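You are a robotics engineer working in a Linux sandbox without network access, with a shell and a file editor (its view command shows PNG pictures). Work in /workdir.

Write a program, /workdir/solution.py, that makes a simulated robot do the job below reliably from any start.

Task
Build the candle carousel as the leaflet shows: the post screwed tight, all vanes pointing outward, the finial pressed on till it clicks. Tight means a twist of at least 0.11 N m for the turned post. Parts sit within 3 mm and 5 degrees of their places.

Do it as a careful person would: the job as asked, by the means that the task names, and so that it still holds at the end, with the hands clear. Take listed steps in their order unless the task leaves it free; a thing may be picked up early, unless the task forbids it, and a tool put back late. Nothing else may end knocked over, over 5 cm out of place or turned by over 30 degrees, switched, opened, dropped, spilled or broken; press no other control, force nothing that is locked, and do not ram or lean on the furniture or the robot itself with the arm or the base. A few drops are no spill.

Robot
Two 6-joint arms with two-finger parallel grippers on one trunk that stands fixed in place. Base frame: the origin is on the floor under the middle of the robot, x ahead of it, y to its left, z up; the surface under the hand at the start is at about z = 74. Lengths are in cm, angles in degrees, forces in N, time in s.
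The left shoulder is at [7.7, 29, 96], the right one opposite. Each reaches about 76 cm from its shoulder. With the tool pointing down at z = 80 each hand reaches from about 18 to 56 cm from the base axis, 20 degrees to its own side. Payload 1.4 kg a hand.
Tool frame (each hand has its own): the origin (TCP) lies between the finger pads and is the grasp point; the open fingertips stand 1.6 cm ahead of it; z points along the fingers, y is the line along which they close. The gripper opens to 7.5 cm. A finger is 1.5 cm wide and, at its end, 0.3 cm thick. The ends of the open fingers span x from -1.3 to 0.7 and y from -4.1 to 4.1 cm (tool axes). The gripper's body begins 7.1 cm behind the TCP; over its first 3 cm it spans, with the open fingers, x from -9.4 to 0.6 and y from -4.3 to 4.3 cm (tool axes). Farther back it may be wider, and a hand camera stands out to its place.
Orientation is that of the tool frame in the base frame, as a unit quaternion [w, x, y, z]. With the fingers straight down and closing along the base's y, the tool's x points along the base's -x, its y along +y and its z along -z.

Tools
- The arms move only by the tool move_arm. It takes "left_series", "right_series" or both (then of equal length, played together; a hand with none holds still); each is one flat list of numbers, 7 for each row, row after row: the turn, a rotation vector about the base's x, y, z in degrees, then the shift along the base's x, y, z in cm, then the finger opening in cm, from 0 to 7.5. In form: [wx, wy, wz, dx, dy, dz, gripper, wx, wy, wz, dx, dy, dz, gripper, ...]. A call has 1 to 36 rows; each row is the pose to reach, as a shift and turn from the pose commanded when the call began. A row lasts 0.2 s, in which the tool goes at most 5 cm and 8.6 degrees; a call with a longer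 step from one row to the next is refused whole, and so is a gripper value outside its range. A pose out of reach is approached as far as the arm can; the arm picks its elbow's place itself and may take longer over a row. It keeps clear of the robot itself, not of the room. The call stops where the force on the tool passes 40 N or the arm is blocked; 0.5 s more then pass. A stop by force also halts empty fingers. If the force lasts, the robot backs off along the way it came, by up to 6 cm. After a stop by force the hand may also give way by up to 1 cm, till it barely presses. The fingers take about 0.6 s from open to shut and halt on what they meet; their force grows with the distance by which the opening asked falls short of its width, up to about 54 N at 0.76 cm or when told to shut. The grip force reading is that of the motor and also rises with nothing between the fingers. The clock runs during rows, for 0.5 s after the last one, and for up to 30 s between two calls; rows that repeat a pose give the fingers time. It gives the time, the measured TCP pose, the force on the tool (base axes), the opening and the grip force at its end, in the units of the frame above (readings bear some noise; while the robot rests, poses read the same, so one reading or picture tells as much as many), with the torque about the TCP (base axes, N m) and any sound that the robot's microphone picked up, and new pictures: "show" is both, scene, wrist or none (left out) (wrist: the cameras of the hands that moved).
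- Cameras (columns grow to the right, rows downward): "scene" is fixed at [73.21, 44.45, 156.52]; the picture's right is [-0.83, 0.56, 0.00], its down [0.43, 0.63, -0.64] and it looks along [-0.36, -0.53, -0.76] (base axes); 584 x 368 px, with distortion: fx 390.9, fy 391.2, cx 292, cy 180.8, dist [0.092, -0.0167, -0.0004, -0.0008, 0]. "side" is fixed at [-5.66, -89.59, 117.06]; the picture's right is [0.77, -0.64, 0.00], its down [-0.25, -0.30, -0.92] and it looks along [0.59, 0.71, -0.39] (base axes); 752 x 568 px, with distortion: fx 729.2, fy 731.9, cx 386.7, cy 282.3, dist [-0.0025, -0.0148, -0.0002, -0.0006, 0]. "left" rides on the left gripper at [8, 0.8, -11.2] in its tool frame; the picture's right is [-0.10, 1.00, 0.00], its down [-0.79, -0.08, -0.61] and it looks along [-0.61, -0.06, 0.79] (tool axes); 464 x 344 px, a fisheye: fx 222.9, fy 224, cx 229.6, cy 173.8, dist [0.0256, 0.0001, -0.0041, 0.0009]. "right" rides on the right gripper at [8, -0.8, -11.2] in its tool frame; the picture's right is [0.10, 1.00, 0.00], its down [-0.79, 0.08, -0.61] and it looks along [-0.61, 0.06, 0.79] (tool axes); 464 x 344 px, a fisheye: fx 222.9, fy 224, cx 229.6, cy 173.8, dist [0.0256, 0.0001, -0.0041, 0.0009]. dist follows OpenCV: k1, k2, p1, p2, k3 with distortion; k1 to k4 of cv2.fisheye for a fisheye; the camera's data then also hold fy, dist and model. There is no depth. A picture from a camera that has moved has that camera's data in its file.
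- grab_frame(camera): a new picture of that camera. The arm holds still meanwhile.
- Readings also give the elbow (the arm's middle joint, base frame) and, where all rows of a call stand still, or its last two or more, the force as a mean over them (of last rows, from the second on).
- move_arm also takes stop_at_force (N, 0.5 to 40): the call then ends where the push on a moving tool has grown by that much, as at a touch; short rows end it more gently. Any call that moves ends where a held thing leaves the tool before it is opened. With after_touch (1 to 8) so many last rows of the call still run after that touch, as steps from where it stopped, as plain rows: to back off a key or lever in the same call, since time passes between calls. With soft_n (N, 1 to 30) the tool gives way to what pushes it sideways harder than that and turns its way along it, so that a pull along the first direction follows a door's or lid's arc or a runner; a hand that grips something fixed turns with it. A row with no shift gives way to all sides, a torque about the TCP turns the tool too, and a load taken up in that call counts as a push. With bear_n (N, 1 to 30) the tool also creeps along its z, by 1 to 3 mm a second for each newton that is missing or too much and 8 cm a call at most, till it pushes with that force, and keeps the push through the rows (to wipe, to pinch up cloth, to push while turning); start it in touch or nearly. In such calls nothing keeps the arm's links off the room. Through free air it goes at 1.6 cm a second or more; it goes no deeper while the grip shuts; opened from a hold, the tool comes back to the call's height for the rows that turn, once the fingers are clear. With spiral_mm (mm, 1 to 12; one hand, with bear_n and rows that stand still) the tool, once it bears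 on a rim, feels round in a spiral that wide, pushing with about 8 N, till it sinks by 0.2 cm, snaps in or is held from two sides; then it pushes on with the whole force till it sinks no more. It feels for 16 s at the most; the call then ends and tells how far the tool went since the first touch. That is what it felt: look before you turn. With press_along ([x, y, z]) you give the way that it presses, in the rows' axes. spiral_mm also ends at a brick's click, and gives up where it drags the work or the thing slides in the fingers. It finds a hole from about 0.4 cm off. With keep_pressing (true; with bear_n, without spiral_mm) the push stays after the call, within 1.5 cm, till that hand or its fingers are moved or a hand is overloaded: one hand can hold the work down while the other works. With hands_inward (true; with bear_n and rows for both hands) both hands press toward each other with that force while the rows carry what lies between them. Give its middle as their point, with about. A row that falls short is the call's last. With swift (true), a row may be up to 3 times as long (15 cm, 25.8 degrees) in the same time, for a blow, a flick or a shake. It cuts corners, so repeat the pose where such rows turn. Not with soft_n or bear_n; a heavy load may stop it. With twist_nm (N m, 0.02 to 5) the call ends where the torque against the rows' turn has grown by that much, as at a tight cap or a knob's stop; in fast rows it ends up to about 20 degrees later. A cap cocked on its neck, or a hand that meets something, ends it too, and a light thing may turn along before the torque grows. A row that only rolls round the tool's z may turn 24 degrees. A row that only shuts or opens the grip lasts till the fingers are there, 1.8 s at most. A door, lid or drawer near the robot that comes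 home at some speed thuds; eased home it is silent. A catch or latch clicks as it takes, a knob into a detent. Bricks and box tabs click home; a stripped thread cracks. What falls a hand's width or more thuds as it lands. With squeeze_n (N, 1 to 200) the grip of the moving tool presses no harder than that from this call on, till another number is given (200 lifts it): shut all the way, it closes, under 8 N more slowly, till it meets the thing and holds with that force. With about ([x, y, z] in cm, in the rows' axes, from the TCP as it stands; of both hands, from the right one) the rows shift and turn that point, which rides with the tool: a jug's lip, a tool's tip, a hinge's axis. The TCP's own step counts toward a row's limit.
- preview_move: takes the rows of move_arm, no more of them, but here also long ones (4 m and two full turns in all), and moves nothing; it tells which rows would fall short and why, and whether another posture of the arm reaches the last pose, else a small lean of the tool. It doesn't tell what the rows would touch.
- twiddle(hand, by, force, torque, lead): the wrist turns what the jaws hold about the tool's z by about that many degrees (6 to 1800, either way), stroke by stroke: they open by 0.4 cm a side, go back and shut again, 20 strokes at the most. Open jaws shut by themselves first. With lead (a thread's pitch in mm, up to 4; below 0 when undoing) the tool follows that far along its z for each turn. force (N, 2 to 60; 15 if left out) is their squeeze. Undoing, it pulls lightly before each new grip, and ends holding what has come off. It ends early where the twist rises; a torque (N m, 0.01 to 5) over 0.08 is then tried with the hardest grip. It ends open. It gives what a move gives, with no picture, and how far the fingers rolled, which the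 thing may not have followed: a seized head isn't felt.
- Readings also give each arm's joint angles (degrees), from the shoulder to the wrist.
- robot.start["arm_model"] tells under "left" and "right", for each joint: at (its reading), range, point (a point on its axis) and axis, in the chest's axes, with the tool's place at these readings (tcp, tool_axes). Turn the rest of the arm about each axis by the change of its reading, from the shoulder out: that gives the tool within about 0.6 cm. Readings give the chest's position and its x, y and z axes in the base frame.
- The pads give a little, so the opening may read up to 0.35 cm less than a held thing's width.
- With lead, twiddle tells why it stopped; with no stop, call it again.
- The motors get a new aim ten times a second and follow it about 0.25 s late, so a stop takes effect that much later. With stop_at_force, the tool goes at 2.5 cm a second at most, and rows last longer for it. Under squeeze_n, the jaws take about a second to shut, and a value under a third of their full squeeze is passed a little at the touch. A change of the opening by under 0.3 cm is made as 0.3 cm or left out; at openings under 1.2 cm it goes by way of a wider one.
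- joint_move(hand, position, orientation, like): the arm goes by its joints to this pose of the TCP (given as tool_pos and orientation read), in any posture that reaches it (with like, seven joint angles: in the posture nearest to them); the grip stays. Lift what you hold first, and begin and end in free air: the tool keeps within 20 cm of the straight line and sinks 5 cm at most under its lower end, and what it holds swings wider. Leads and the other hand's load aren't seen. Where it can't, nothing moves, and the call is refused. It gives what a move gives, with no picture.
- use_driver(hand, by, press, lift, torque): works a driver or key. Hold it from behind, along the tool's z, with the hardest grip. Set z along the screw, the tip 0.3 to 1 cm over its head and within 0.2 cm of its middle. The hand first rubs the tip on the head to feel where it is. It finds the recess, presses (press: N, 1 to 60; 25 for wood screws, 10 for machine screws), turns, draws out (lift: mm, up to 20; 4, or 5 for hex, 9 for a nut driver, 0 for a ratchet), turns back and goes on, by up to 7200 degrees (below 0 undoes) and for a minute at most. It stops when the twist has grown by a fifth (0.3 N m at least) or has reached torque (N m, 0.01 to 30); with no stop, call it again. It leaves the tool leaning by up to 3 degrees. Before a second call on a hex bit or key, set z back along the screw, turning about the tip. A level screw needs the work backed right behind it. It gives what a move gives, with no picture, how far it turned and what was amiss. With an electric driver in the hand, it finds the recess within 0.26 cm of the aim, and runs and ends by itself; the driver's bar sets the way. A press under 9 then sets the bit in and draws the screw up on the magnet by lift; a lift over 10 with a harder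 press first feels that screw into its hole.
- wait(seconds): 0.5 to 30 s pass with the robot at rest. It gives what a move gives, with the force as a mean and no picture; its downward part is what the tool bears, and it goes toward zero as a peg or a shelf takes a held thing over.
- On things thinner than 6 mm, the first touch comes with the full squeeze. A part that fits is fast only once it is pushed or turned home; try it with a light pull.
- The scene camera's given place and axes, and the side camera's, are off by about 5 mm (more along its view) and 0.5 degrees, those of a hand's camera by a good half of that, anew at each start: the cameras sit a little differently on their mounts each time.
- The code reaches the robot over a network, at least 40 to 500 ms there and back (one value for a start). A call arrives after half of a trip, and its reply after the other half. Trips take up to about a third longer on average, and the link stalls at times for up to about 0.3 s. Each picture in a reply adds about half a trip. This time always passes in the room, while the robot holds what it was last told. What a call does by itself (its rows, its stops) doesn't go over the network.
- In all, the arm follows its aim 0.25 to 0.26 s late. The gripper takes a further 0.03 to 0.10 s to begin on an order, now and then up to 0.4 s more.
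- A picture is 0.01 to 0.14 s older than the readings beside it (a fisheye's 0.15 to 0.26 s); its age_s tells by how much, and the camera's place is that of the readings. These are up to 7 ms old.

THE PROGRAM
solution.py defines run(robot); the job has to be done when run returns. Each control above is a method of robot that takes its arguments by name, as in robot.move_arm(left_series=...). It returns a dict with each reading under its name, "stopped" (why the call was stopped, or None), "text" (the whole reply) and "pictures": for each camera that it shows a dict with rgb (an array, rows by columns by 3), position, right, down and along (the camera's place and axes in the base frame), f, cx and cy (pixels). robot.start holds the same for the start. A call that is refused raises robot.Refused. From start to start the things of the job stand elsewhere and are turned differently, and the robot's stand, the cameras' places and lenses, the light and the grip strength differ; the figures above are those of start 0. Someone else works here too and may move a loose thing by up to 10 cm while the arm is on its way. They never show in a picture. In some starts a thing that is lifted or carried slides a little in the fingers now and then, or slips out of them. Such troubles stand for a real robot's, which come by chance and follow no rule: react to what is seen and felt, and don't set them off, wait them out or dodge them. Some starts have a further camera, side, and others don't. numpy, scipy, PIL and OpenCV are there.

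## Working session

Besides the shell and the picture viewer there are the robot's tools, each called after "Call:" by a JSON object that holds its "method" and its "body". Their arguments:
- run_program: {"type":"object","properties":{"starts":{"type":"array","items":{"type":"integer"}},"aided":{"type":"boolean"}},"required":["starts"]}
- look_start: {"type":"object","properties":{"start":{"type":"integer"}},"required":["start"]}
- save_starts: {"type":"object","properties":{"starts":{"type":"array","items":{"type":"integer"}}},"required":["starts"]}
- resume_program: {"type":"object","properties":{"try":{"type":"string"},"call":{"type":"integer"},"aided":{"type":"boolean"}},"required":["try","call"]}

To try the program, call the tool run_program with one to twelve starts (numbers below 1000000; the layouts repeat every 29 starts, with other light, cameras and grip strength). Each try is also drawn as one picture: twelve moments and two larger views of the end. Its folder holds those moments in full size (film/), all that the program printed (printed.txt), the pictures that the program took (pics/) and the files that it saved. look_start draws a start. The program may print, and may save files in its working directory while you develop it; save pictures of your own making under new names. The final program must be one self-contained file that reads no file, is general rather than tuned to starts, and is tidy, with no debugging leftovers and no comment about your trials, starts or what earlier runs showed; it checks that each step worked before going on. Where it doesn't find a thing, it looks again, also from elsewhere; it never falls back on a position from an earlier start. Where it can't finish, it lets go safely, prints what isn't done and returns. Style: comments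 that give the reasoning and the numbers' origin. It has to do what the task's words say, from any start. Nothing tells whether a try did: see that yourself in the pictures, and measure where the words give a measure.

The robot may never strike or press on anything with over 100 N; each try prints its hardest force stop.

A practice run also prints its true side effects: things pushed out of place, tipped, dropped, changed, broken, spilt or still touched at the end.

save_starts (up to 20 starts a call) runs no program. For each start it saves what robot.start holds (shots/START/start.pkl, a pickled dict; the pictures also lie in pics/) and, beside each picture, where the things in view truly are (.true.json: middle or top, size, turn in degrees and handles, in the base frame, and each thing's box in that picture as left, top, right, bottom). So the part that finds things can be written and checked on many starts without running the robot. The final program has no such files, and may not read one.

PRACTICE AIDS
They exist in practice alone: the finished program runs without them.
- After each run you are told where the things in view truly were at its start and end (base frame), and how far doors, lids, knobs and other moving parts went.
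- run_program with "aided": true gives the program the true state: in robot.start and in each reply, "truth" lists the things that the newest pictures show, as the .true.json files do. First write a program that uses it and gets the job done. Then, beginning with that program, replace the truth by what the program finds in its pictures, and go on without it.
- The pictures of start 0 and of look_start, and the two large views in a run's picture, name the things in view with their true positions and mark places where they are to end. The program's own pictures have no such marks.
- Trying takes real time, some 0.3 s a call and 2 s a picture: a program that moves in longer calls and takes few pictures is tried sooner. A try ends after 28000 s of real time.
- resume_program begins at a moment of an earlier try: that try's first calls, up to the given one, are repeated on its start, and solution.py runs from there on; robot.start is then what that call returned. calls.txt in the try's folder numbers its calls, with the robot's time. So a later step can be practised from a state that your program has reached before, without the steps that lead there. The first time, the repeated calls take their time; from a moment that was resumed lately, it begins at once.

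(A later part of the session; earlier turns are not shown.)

```bash
cd /workdir; ls; wc -l src/*.py
```

```text
__pycache__
ba.py
ba0.pkl
ba1.pkl
ba2.pkl
build.sh
clean.py
core.py
ctx.py
dev
ed.py
gaps.py
k0.py
kin.py
lab.py
m
mdl.py
mont.py
mot.py
near.py
pics
plan_view.py
plot.py
pm.py
replay.py
runs
sh.py
shapefit.py
shots
shp.py
solution.py
src
start0
t1.py
t10.py
t100.py
t101.py
t102.py
t103.py
t104.py
t105.py
t11.py
t110.py
t111.py
t112.py
t113.py
t114.py
t115.py
t12.py
t13.py
t14.py
t2.py
t20.py
t21.py
t22.py
t23.py
t24.py
t25.py
t26.py
t27.py
t28.py
t3.py
t4.py
t40.py
t41.py
t42.py
t43.py
t44.py
t45.py
t5.py
t50.py
t51.py
t52.py
t53.py
t54.py
t55.py
t56.py
t57.py
t58.py
t59.py
t6.py
t60.py
t61.py
t62.py
t63.py
t64.py
t65.py
t66.py
t67.py
t68.py
t69.py
t7.py
t70.py
t71.py
t72.py
t8.py
t80.py
t9.py
t90.py
t91.py
t92.py
t93.py
t94.py
t95.py
t96.py
t97.py
t98.py
t99.py
tlog.py
truth.py
tt.py
v
vis0.py
watchpt.py
    10 src/00_header.py
   201 src/10_geometry.py
   128 src/20_kinematics.py
   135 src/30_arm.py
   224 src/40_shapes.py
   288 src/50_vision.py
   262 src/55_search.py
   304 src/60_cell.py
   182 src/70_survey.py
   139 src/75_grasps.py
   391 src/80_hands.py
   141 src/85_fit.py
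   122 src/87_turn.py
   320 src/90_job.py
  2847 total
```

```bash
cd /workdir; cat src/40_shapes.py src/75_grasps.py
```

```text
# ---------------------------------------------------------------------------------------------
# The parts' shapes. The sizes are those with which the models' edges fit calibrated pictures.
# ---------------------------------------------------------------------------------------------

SMOOTH, CREASE, RIM = range(3)      # a smooth edge shows only as an outline; a rim is a hole's


class Shape:
    """Edges to look for in pictures, convex solids, and points on the skin."""

    def __init__(self, spacing=0.3):
        self.spacing, self.edges, self.clouds = spacing, [], []

    def edge(self, points, along, face, other_face, sharp):
        self.edges.append(np.hstack(np.broadcast_arrays(points, along, face, other_face)
                                    + (np.full((len(points), 1), sharp),)))

    def ring(self, centre, radius, face, other_face, sharp):
        """A circle round z; its two faces' normals are given as (outward, upward)."""
        out = circle(1, 0, max(12, int(2 * np.pi * radius / self.spacing)), 0.5)
        self.edge(centre + radius * out, np.cross(UP, out), face[0] * out + face[1] * UP,
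                  other_face[0] * out + other_face[1] * UP, sharp)
        return self

    def turned(self, *profile):
        """A body of revolution from its (radius, z) profile, bottom to top."""
        profile = np.array(profile, float)
        rise = np.diff(profile, axis=0)
        face = unit(np.c_[rise[:, 1], -rise[:, 0]])
        for k in range(1, len(rise)):
            self.ring(profile[k, 1] * UP, profile[k, 0], face[k - 1], face[k], int(face[k - 1] @ face[k] < 0.7))
        for k in np.flatnonzero(rise[:, 1] > 0.01):
            count = max(1, int(norm(rise[k]) / self.spacing))
            for part in (np.arange(count) + 0.5) / count:
                self.edge(circle(*(profile[k] + part * rise[k]), 32), circle(*unit(rise[k]), 32),
                          circle(*face[k], 32, -0.5), circle(*face[k], 32, 0.5), SMOOTH)
            self.clouds.append(np.vstack([circle(*profile[k]), circle(*profile[k + 1])]))
        return self

    def prism(self, corners, z0, z1, T=np.eye(4)):
        """A convex outline, counter-clockwise, raised from z0 to z1 and then moved by T."""
        corners = np.c_[corners, np.zeros(len(corners))] @ T[:3, :3].T + T[:3, 3]
        up, sides = T[:3, 2], np.roll(corners, -1, 0) - corners
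        faces, thick = unit(np.cross(sides, up)), z1 - z0 > 0.5
        for k, side in enumerate(sides):
            count = max(2, int(norm(side) / self.spacing))
            line = corners[k] + (np.arange(count)[:, None] + 0.5) / count * side
            self.edge(line + z0 * up, unit(side), faces[k], -up, int(thick))
            self.edge(line + z1 * up, unit(side), faces[k], up, int(thick))
            if thick:
                heights = z0 + (np.arange(4)[:, None] + 0.5) / 4 * (z1 - z0)
                self.edge(corners[k] + heights * up, up, faces[k - 1], faces[k], CREASE)
        self.clouds.append(np.vstack([corners + z0 * up, corners + z1 * up]))
        return self

    def block(self, half_x, half_y, z0, z1, T=np.eye(4)):
        return self.prism([(-half_x, -half_y), (half_x, -half_y), (half_x, half_y), (-half_x, half_y)], z0, z1, T)

    def round_holes(self, poses, radius):
        for T in poses:
            self.ring(T[:3, 3], radius, (0, 1), (-1, 0), RIM)
        return self

    def square_holes(self, poses, half):
        for T in (poses[:, None] @ turn(Z, [0, 90, 180, 270])).reshape(-1, 4, 4):
            self.edge(moved(T, box((half,), (-half / 2, 0, half / 2), (0,))), T[:3, 1], UP, -T[:3, 0], RIM)
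        return self

    def done(self, steel_from=np.inf):
        edges = np.vstack(self.edges)
        self.points, self.along, self.face, self.other_face = np.split(edges[:, :12], 4, axis=1)
        self.sharp = edges[:, 12].astype(int)
        self.solids = Solids.around(*self.clouds)
        _, one_per_cell = np.unique(np.round(self.points / 0.6), axis=0, return_index=True)
        self.skin = spheres(self.points[one_per_cell])
        self.middle = (self.points.min(0) + self.points.max(0)) / 2
        self.size = norm(self.points - self.middle).max()
        halo = self.points + 0.8 * unit(self.face + self.other_face)
        self.halo = spread(halo[self.solids.clearance(spheres(halo)[:, None]) > 0.55], 50)
        self.marks = spread(self.points[self.points[:, 2] < steel_from], 40)     # steel mirrors the mat
        return self


BASE_TOP, STUD_TOP, POST_SHOULDER, POST_TIP = 1.7, 3.0, 14.17, 16.76
HUB_TOP, HUB_BOSS, HUB_PIN, PEG = 1.8, 3.9, 4.75, 1.43
DISH, CUP_FLOOR, CUP_TOP = 1.12, 1.4, 3.25
BASE_HOLES = turn(Z, 45 + 90 * np.arange(4)) @ shift(7.2, 0, BASE_TOP)
HUB_HOLES = turn(Z, 60 * np.arange(6)) @ shift(3.1, 0, HUB_TOP)
DROOP = shift(z=0.1) @ turn(Y, 2.7)     # how a vane rests in its hole
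# A vane's origin is the top of its peg, its x runs along the blade, which is pitched about x.
BLADE = shift(z=0.83) @ turn(X, 31.5)
BLADE_OUTLINE = [(0.69, -0.52), (6.58, -2.07), (7.77, -1.48), (8.27, 0), (7.77, 1.48), (6.58, 2.07), (0.69, 0.52)]
# The bench's origin is the middle of its front edge. Three racks are screwed to it.
BENCH_DEPTH, BENCH_HALF_WIDTH = 66.9, 64.8
RACKS = ((shift(10.8, -28.8), 1.8, 15.0, 2.1), (shift(10.8, 28.8), 2.0, 13.5, 1.5), (shift(19.8, 28.8), 1.8, 13.5, 2.1))
VANE_RACK_HOLES = shift(10.8, -28.8 + 5.2 * (np.arange(6) - 2.5), 2.1)
SOCKET_RACK_HOLES = shift(10.8, 28.8 + 7.2 * (np.arange(4) - 1.5), 1.5)
TAPER_RACK_SEATS = shift(19.81, 28.79 + 7.21 * (np.arange(4) - 1.5), 0.6)
# What must only be kept clear of: the goods along the bench's back, the walls behind and left of
# it, and the leaflet, which leans back on a stand (its origin is the middle of its foot).
WALLS = Solids.around(box((54, 70), (-70, 70), (0, 13)), box((BENCH_DEPTH, 90), (-80, 80), (0, 90)),
                      box((-40, 90), (BENCH_HALF_WIDTH + 3, 90), (0, 90)))
LEAFLET_HALF_WIDTH = 21.2
LEAFLET = Solids.around(np.vstack([box((0, 20.6), (-21.5, 21.5), (0,)), box((16.3,), (-21.5, 21.5), (28,))]))


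def bench_shape():
    shape = Shape(0.7)
    for T, half_x, half_y, height in RACKS:
        shape.block(half_x, half_y, 0, height, T)
    front = box((0,), np.linspace(-60, 60, 100), (0,))
    shape.edge(front, np.eye(3)[Y], UP, unit([0.01, 0, -1]), SMOOTH)
    return shape.square_holes(VANE_RACK_HOLES, 0.54).round_holes(SOCKET_RACK_HOLES, 1.02).done()


SHAPES = {
    "bench": bench_shape(),
    "base": Shape(0.5).turned((0, 0), (9.5, 0), (9.5, BASE_TOP), (0, BASE_TOP))
                      .turned((0.23, BASE_TOP), (0.23, STUD_TOP), (0, STUD_TOP))
                      .round_holes(BASE_HOLES, 0.92).done(1.8),
    "hub": Shape().turned((0, 0), (4.2, 0), (4.2, HUB_TOP), (1.19, HUB_TOP), (1.19, HUB_BOSS), (0.38, HUB_BOSS),
                          (0.38, HUB_PIN), (0, HUB_PIN)).square_holes(HUB_HOLES, 0.54).done(),
    "post": Shape().turned((0, 0), (2.09, 0), (2.09, 1.42), (0.88, 3.01), (1.31, 4.93), (1.32, 11.15), (0.99, 12.33),
                           (1.07, 13.4), (0.23, POST_SHOULDER), (0.22, POST_TIP), (0, POST_TIP)).done(14),
    "vane": Shape().block(0.69, 0.59, 0, 1.72).block(0.47, 0.47, -PEG, 0).prism(BLADE_OUTLINE, -0.1, 0.1, BLADE).done(),
    "socket": Shape().turned((0, 0), (0.85, 0), (0.85, DISH), (1.75, DISH), (1.87, 1.32), (0.88, 1.2), (0.88, 3.05),
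                             (0.93, CUP_TOP), (0, CUP_TOP)).round_holes([shift(z=CUP_TOP)], 0.78).done(),
    "taper": Shape().turned((0, 0), (0.68, 0), (0.68, 5.55), (0.47, 6.4), (0.12, 6.75), (0, 6.75)).done(),
    "finial": Shape().turned((0, 0), (1.04, 0), (1.16, 1.55), (1.07, 2.05), (0.68, 2.9), (0.42, 3.4), (0.04, 4.0),
                             (0, 4.0)).done(),
}
COUNTS = {"base": 1, "hub": 1, "post": 1, "taper": 4, "socket": 4, "finial": 1, "vane": 6}
# How parts come to lie on the bench top, as the pictures show them.
LIES = {"vane": shift(z=0.69) @ turn(Y, -8) @ turn(X, -82.5), "post": shift(z=2.08) @ turn(Y, 95),
        "finial": shift(z=1.47) @ turn(Y, 102), "taper": shift(z=0.68) @ turn(Y, 90)}
ROCKED = shift(z=1.92) @ turn(Y, 115)   # the finial may rock over onto the next band of its bulb
# Halfway stops for righting what has been overturned. The hub is let go aslant, and falls flat.
TIPPED = {"socket": (shift(z=0.67) @ turn(Y, 52), shift(z=2.25) @ turn(Y, 116)), "hub": (shift(z=2.3) @ turn(Y, 33),)}


# Doubts about a pose: tilts and turn in degrees, shifts in cm. In a grip (tool axes) the pads
# settle one shift and two turns; the rest can slide.
STANDING, LYING = np.array([0.03, 0.03, 8, 0.5, 0.5, 0.004]), np.array([6, 6, 8, 0.5, 0.5, 0.3])
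GRIPPED, GAUGED = np.array([0.8, 6, 0.8, 0.25, 0.012, 0.25]), np.array([0.2, 0.3, 0.2, 0.01, 0.005, 0.01])
CARRIED = np.array([0.8, 1, 0.8, 0.05, 0.012, 0.05])    # for the hand's own camera, which sees no depth
SEATED = np.array([0.6, 0.6, 0.6, 0.06, 0.06, 0.06])


class Thing:
    def __init__(self, kind, pose):
        self.kind, self.shape, self.pose = kind, SHAPES[kind], pose
        self.in_hand = None     # its pose in the tool frame while a hand holds it
        self.host, self.seat = None, None   # what it is fitted to, and its pose in that one's frame
        self.anchor = None      # where a grip, seat or rack should have it; repeated fits can't stray from that
        self.tries = 0          # how often handling it has failed

    @property
    def middle(self):
        return moved(self.pose, self.shape.middle[None])[0]

    @property
    def tilt(self):
        return angle(self.pose[:3, 2], UP)

    @property
    def doubt(self):
        """How far it may be from where it is thought to be, as six spreads (see adjust)."""
        if self.in_hand is not None:       # the finial is round both ways, so the pads don't square it up
            return GRIPPED * ((8, 1, 8, 1, 2, 1) if self.kind == "finial" else 1)
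        if self.host or self.anchor is not None:       # the hub is free to spin, and vanes rattle
            play = {"hub": (2, 2, 12, 1, 1, 1), "vane": (3, 3, 3, 2, 2, 2)}
            return SEATED * play.get(self.kind, (2, 2, 2, 1.5, 1.5, 1))
        return STANDING if self.tilt < 1 and abs(self.pose[2, 3] - TABLE) < 0.1 else LYING

    @property
    def rocks(self):
        """Whether it is the finial on its side, which lies steady on either of two bands of its bulb."""
        return self.kind == "finial" and self.in_hand is None and self.tilt > 80

    def other_guesses(self):
        """Where else it may have got to, each as a list of (thing, attribute, value)."""
        if self.in_hand is not None:        # swung about the pads' middle, and slid or sunk between them
            sunk = np.outer((0.8, 1.3, 1.8), -(self.pose @ inverse(self.in_hand))[2, 0:3:2])
            slid = [shift(x, 0, 1 + z) @ turn(Y, swing) @ shift(z=-1) @ self.in_hand for swing in (0, 12, -12, 25, -25)
                    for x, z in ((0, 0), (0.5, 0), (-0.5, 0), (0, 0.5), (0, 1.0), *sunk)]
            return [[(self, "in_hand", T), (self, "anchor", T)] for T in slid]
        if self.host:
            return [[(hub, "seat", hub.seat @ turn(Z, spin))] for hub in self.line() if hub.kind == "hub"
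                    for spin in (3, -3, 7, -7, 12, -12, 18, -18, 26, -26)]
        middle = shift(*self.middle)
        moves = [shift(x, y) @ middle @ turn(Z, yaw) @ inverse(middle)
                 for x, y, yaw in product((-1, 0, 1), (-1, 0, 1), (-12, 12))]
        if self.rocks:      # by 13 degrees, over the ridge between the bands
            ridge = frame(self.pose[:3, 2], UP, self.pose[:3, 3] + 2.05 * self.pose[:3, 2] - 1.07 * UP)
            moves += [ridge @ turn(Y, rock) @ inverse(ridge) for rock in (13, -13)]
        return [[(self, "pose", move @ self.pose)] for move in moves if self.anchor is None]

    def solids(self):
        return self.shape.solids.at(self.pose)

    def line(self):
        """Itself, what it is fitted to, and so on down."""
        return [self] + (self.host.line() if self.host else [])


class Bench(Thing):
    leaflet = None      # its pose in the bench's frame

    def furniture(self):
        return Solids.join([WALLS, LEAFLET.at(self.leaflet)]).at(self.pose)

    def height_of(self, thing):
        """How high a thing's lowest point is over the bench top; what hangs over the edge doesn't count."""
        points = moved(inverse(self.pose) @ thing.pose, thing.shape.points)
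        return points[points[:, 0] > 0, 2].min(initial=np.inf)


def carry_along(things):
    """Let fitted parts follow their hosts."""
    for thing in sorted(things, key=lambda t: len(t.line())):
        if thing.host:
            thing.pose = thing.host.pose @ thing.seat


# ---------------------------------------------------------------------------------------------
# Ways to hold each part: tool poses in the part's frame.
# ---------------------------------------------------------------------------------------------

FINGERTIP = FINGER[0][0]
ROUND = turn(Z, np.arange(0, 360, 15))


class Grasps:
    """For each grasp: the tool's pose, the width between the pads, how much wider the fingers open
    for it, what speaks against it, and whether the part can be fitted in it or only moved."""

    def __init__(self, rows, squeeze, turns=ROUND):
        self.poses, self.width, self.slack, self.cost, self.fits = (np.array(column) for column in zip(*rows))
        self.squeeze, self.turns = squeeze, turns
        self.opening = self.width + self.slack

    def opening_for(self, which, slew):
        """Askew, the part is wider, and the fingers' own width of some 2 cm adds to that."""
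        slew, blade = np.radians(abs(slew)), self.width[which] < 0.3
        return np.minimum((self.opening[which] + 2.4 * blade * (slew > 0)) / np.cos(slew) + 2 * np.tan(slew), 7.5)


def slewed(tools, degrees):
    """Tool poses turned about the pads: so that they close level, and then about the upright."""
    if not degrees:
        return tools
    pads, closing = shift(*np.moveaxis((tools @ shift(z=1))[..., :3, 3], -1, 0)), tools[..., :3, 1]
    level = unit(np.cross(UP, closing)) * (90 - angle(closing, UP))[..., None]
    level = motion(np.c_[level.reshape(-1, 3), 0 * level.reshape(-1, 3)]).reshape(tools.shape)
    return pads @ turn(Z, degrees) @ level @ inverse(pads) @ tools


def pinch(point, closing, approach, past):
    """The tool's pose with its fingertips so far past a point."""
    return frame(np.cross(closing, approach), approach, np.array(point, float)) @ shift(z=past - FINGERTIP)


def on_axis(pitch, past, height=0.0, floor=None):
    """A grasp of something round, leaning from its axis; with a floor, just above that."""
    T = pinch(height * UP, np.eye(3)[Y], turn(Y, pitch)[:3, :3] @ -UP, past)
    if floor is None:
        return T
    tips = moved(T, FINGER_POINTS[:, :3])
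    return shift(z=floor - tips[np.abs(tips[:, 0]) < 4.2, 2].min()) @ T


def grasps_of(kind, rows, squeeze, turns=ROUND):
    """The rows, less those in which the hand would run into another piece of the same part."""
    solids = SHAPES[kind].solids
    rows = [row for row in rows if solids.clearance(carried(row[0], hand_spheres(row[1] + 0.3))) > -0.4]
    return Grasps(rows, squeeze, turns)


def lying(pitch, height, radius):
    """A grasp of something thin, as deep as the bench allows when it lies on that."""
    pitch_cos, pitch_sin = np.abs(turn(Y, pitch)[0, ::2][:2])
    return on_axis(pitch, min((radius - 0.2 - 0.7 * pitch_cos) / pitch_sin, 0.3), height)


def vane_grasps():
    """Its block is held by either pair of sides. Lying, it offers only the pair across the blade's
    root, where the fingertips must stop at the blade. To move it, its ends or its blade will do,
    and close by a rack its peg, the top of its block or the edge of its blade."""
    rows, shape = [], SHAPES["vane"]
    face = box((0,), np.linspace(-0.55, 0.55, 8), np.linspace(0.05, 1.67, 12))
    block, blade = Solids.around(shape.clouds[0]), Solids.around(shape.clouds[2])
    wheel = Solids.join([SHAPES["hub"].solids] + [shape.solids.at(T @ DROOP) for T in HUB_HOLES[1:]])

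    def fits(T, opening):       # whether it could go in as the last one, between five others
        return wheel.clearance(carried(HUB_HOLES[0] @ T @ shift(z=[0, -1, -2]), hand_spheres(opening))).min() > 0.15

    for sign in (1, -1):
        closing = sign * np.eye(3)
        for pitch in range(-45, 46, 15):
            T = pinch((-0.1, 0, 1.05), closing[Y], turn(Y, pitch)[:3, :3] @ -UP, 0.45)
            if blade.clearance(carried(T, hand_spheres(1.2))) > 0:
                rows.append((T, 1.18, 1.2, 0.002 * abs(pitch), fits(T, 2.4)))
            if abs(pitch) < 45:
                rows.append((shift(z=0.45) @ T, 1.18, 1.2, 2.0, False))
        for lean in range(-100, 101, 20):
            T = pinch((0, 0, -1.0), closing[X], turn(X, lean)[:3, :3] @ UP, 0.3)
            if block.clearance(carried(T, hand_spheres(0.94))) > 0.1:
                rows.append((T, 0.94, 1.4, 2.0, False))
        for edge, lean in product((1, -1), (-40, -15, 15, 40)):
            T = BLADE @ pinch((6.4, 1.4 * edge, 0), closing[Z], -edge * turn(Z, lean)[:3, 1], 0.25)
            rows.append((T, 0.2, 1.4, 2.5, False))
        for lean in (*range(10, 81, 10), 55):
            tries = []
            for across, past in zip(*grid(np.arange(-0.6, 0.7, 0.1), np.arange(-0.9, 0.5, 0.05))):
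                T = pinch((0, 0, 0.83), closing[X], turn(X, lean)[:3, :3] @ -UP, past) @ shift(x=across)
                x, _, z = moved(inverse(T), face).T
                covered = (z < FINGERTIP) & (x < FINGER_FRONT) & (x > -0.7 - 0.85 * (FINGERTIP - z))
                if hand_solids(2.0).clearance(carried(inverse(T), spheres(BLADE_ROOT))) > 0.1:
                    tries.append((covered.mean(), T))
            covered, T = max(tries, key=lambda pair: pair[0])
            rows.append((T, 1.38, 1.1, 1.5 - 3 * covered, fits(T, 2.5)))
        for lean in range(0, 360, 15):
            T = pinch((0, 0, 0.15), closing[Z], turn(Z, lean)[:3, :3] @ np.eye(3)[Y], 0.25)
            rows.append((T, 3.15, 1.6, 0.6, False))
        for lean in range(0, 360, 20):
            T = BLADE @ pinch((5.2, 0, 0), closing[Z], turn(Z, lean)[:3, :3] @ np.eye(3)[Y], 0.3)
            if np.cos(np.radians(lean + 90)) < 0.8:
                rows.append((T, 0.2, 1.4, 1.2, False))
    return grasps_of("vane", rows, 30, np.eye(4)[None])


BLADE_ROOT = moved(BLADE, box((1.05, 1.2), np.linspace(-0.75, 0.75, 9), (-0.1, 0.1)))
PITCHES = (0, 12, -12, 24, -24, 34, -34, 43, -43, 50, -50, 56, -56)
STEEP = tuple(sign * pitch for pitch in range(30, 151, 10) for sign in (1, -1))
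FLAT = tuple(sign * pitch for pitch in (40, 46, 52, 128, 134, 140) for sign in (1, -1))     # to reach far
GRASPS = {
    "base": grasps_of("base", [(on_axis(p, 0.5, floor=BASE_TOP + 0.15), 0.46, 1.8, abs(p) / 60, True)
                               for p in PITCHES], 200),
    # An overturned hub offers only its rim.
    "hub": grasps_of("hub", [(on_axis(p, 0.9, floor=HUB_TOP + 0.25), 2.38, 1.8, abs(p) / 90, True) for p in PITCHES]
                  + [(pinch((3.2, 0, HUB_TOP / 2), sign * UP, turn(Z, 180 + lean)[:3, 0], 0.6),
                      HUB_TOP, 1.6, 2.0, False) for lean in (0, 30, -30, 55, -55) for sign in (1, -1)], 60),
    # Upright, the hand's camera judges the height worst, so the fingers keep farthest from the dish.
    "socket": grasps_of("socket", [(on_axis(p, 0.9, floor=1.9 - (p / 95) ** 2), 1.78, 1.6, abs(p) / 90, True)
                                   for p in PITCHES]
                     + [(on_axis(p, 0.5, 2.5), 1.78, 1.6, 1.5, abs(p) < 75) for p in STEEP if 55 < abs(p) < 95]
                     + [(on_axis(p, 0.25, 2.85), 1.8, 1.6, 1.8, False) for p in (49, -49, 52, -52, 55, -55)]
                     + [(on_axis(p, 0.5, 1.25), 3.4, 1.7, 2.5, False) for p in STEEP if abs(p) > 45], 35),
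    "taper": grasps_of("taper", [(on_axis(p, 1.3, 4.4), 1.36, 1.6, abs(p) / 90, True) for p in PITCHES]
                    + [(lying(p, 4.0, 0.68), 1.36, 1.6, 1.5, abs(p) < 75) for p in STEEP], 25),
    # The post is screwed on from above, with the palm just clear of its pin.
    "post": grasps_of("post", [(on_axis(0, FINGERTIP, 11.5), 2.6, 1.6, 0, True)]
                   + [(on_axis(p, 0.8, h), 2.62, 1.8, abs(h - 7) / 8, False) for p in STEEP for h in (6, 8, 10)]
                   + [(on_axis(p, 0.6, 0.8), 4.18, 1.6, 1.6, False) for p in FLAT]
                   + [(on_axis(p, 0.3, 12.8), 2.1, 1.6, 1.6, False) for p in FLAT], 200),
    "finial": grasps_of("finial", [(on_axis(p, 0.6, 1.2), 2.24, 1.6, abs(p) / 90, abs(p) < 85)
                                   for p in (0, 15, -15) + STEEP + (-75,)], 200),
    "vane": vane_grasps(),
}
# The hub is spun by the pin on its top, lightly, so that the pads slip before the carousel lifts.
PIN_GRASPS = Grasps([(on_axis(p, 0.5, floor=HUB_BOSS + 0.33), 0.76, 2.0, abs(p) / 90, False) for p in PITCHES], 10)
```

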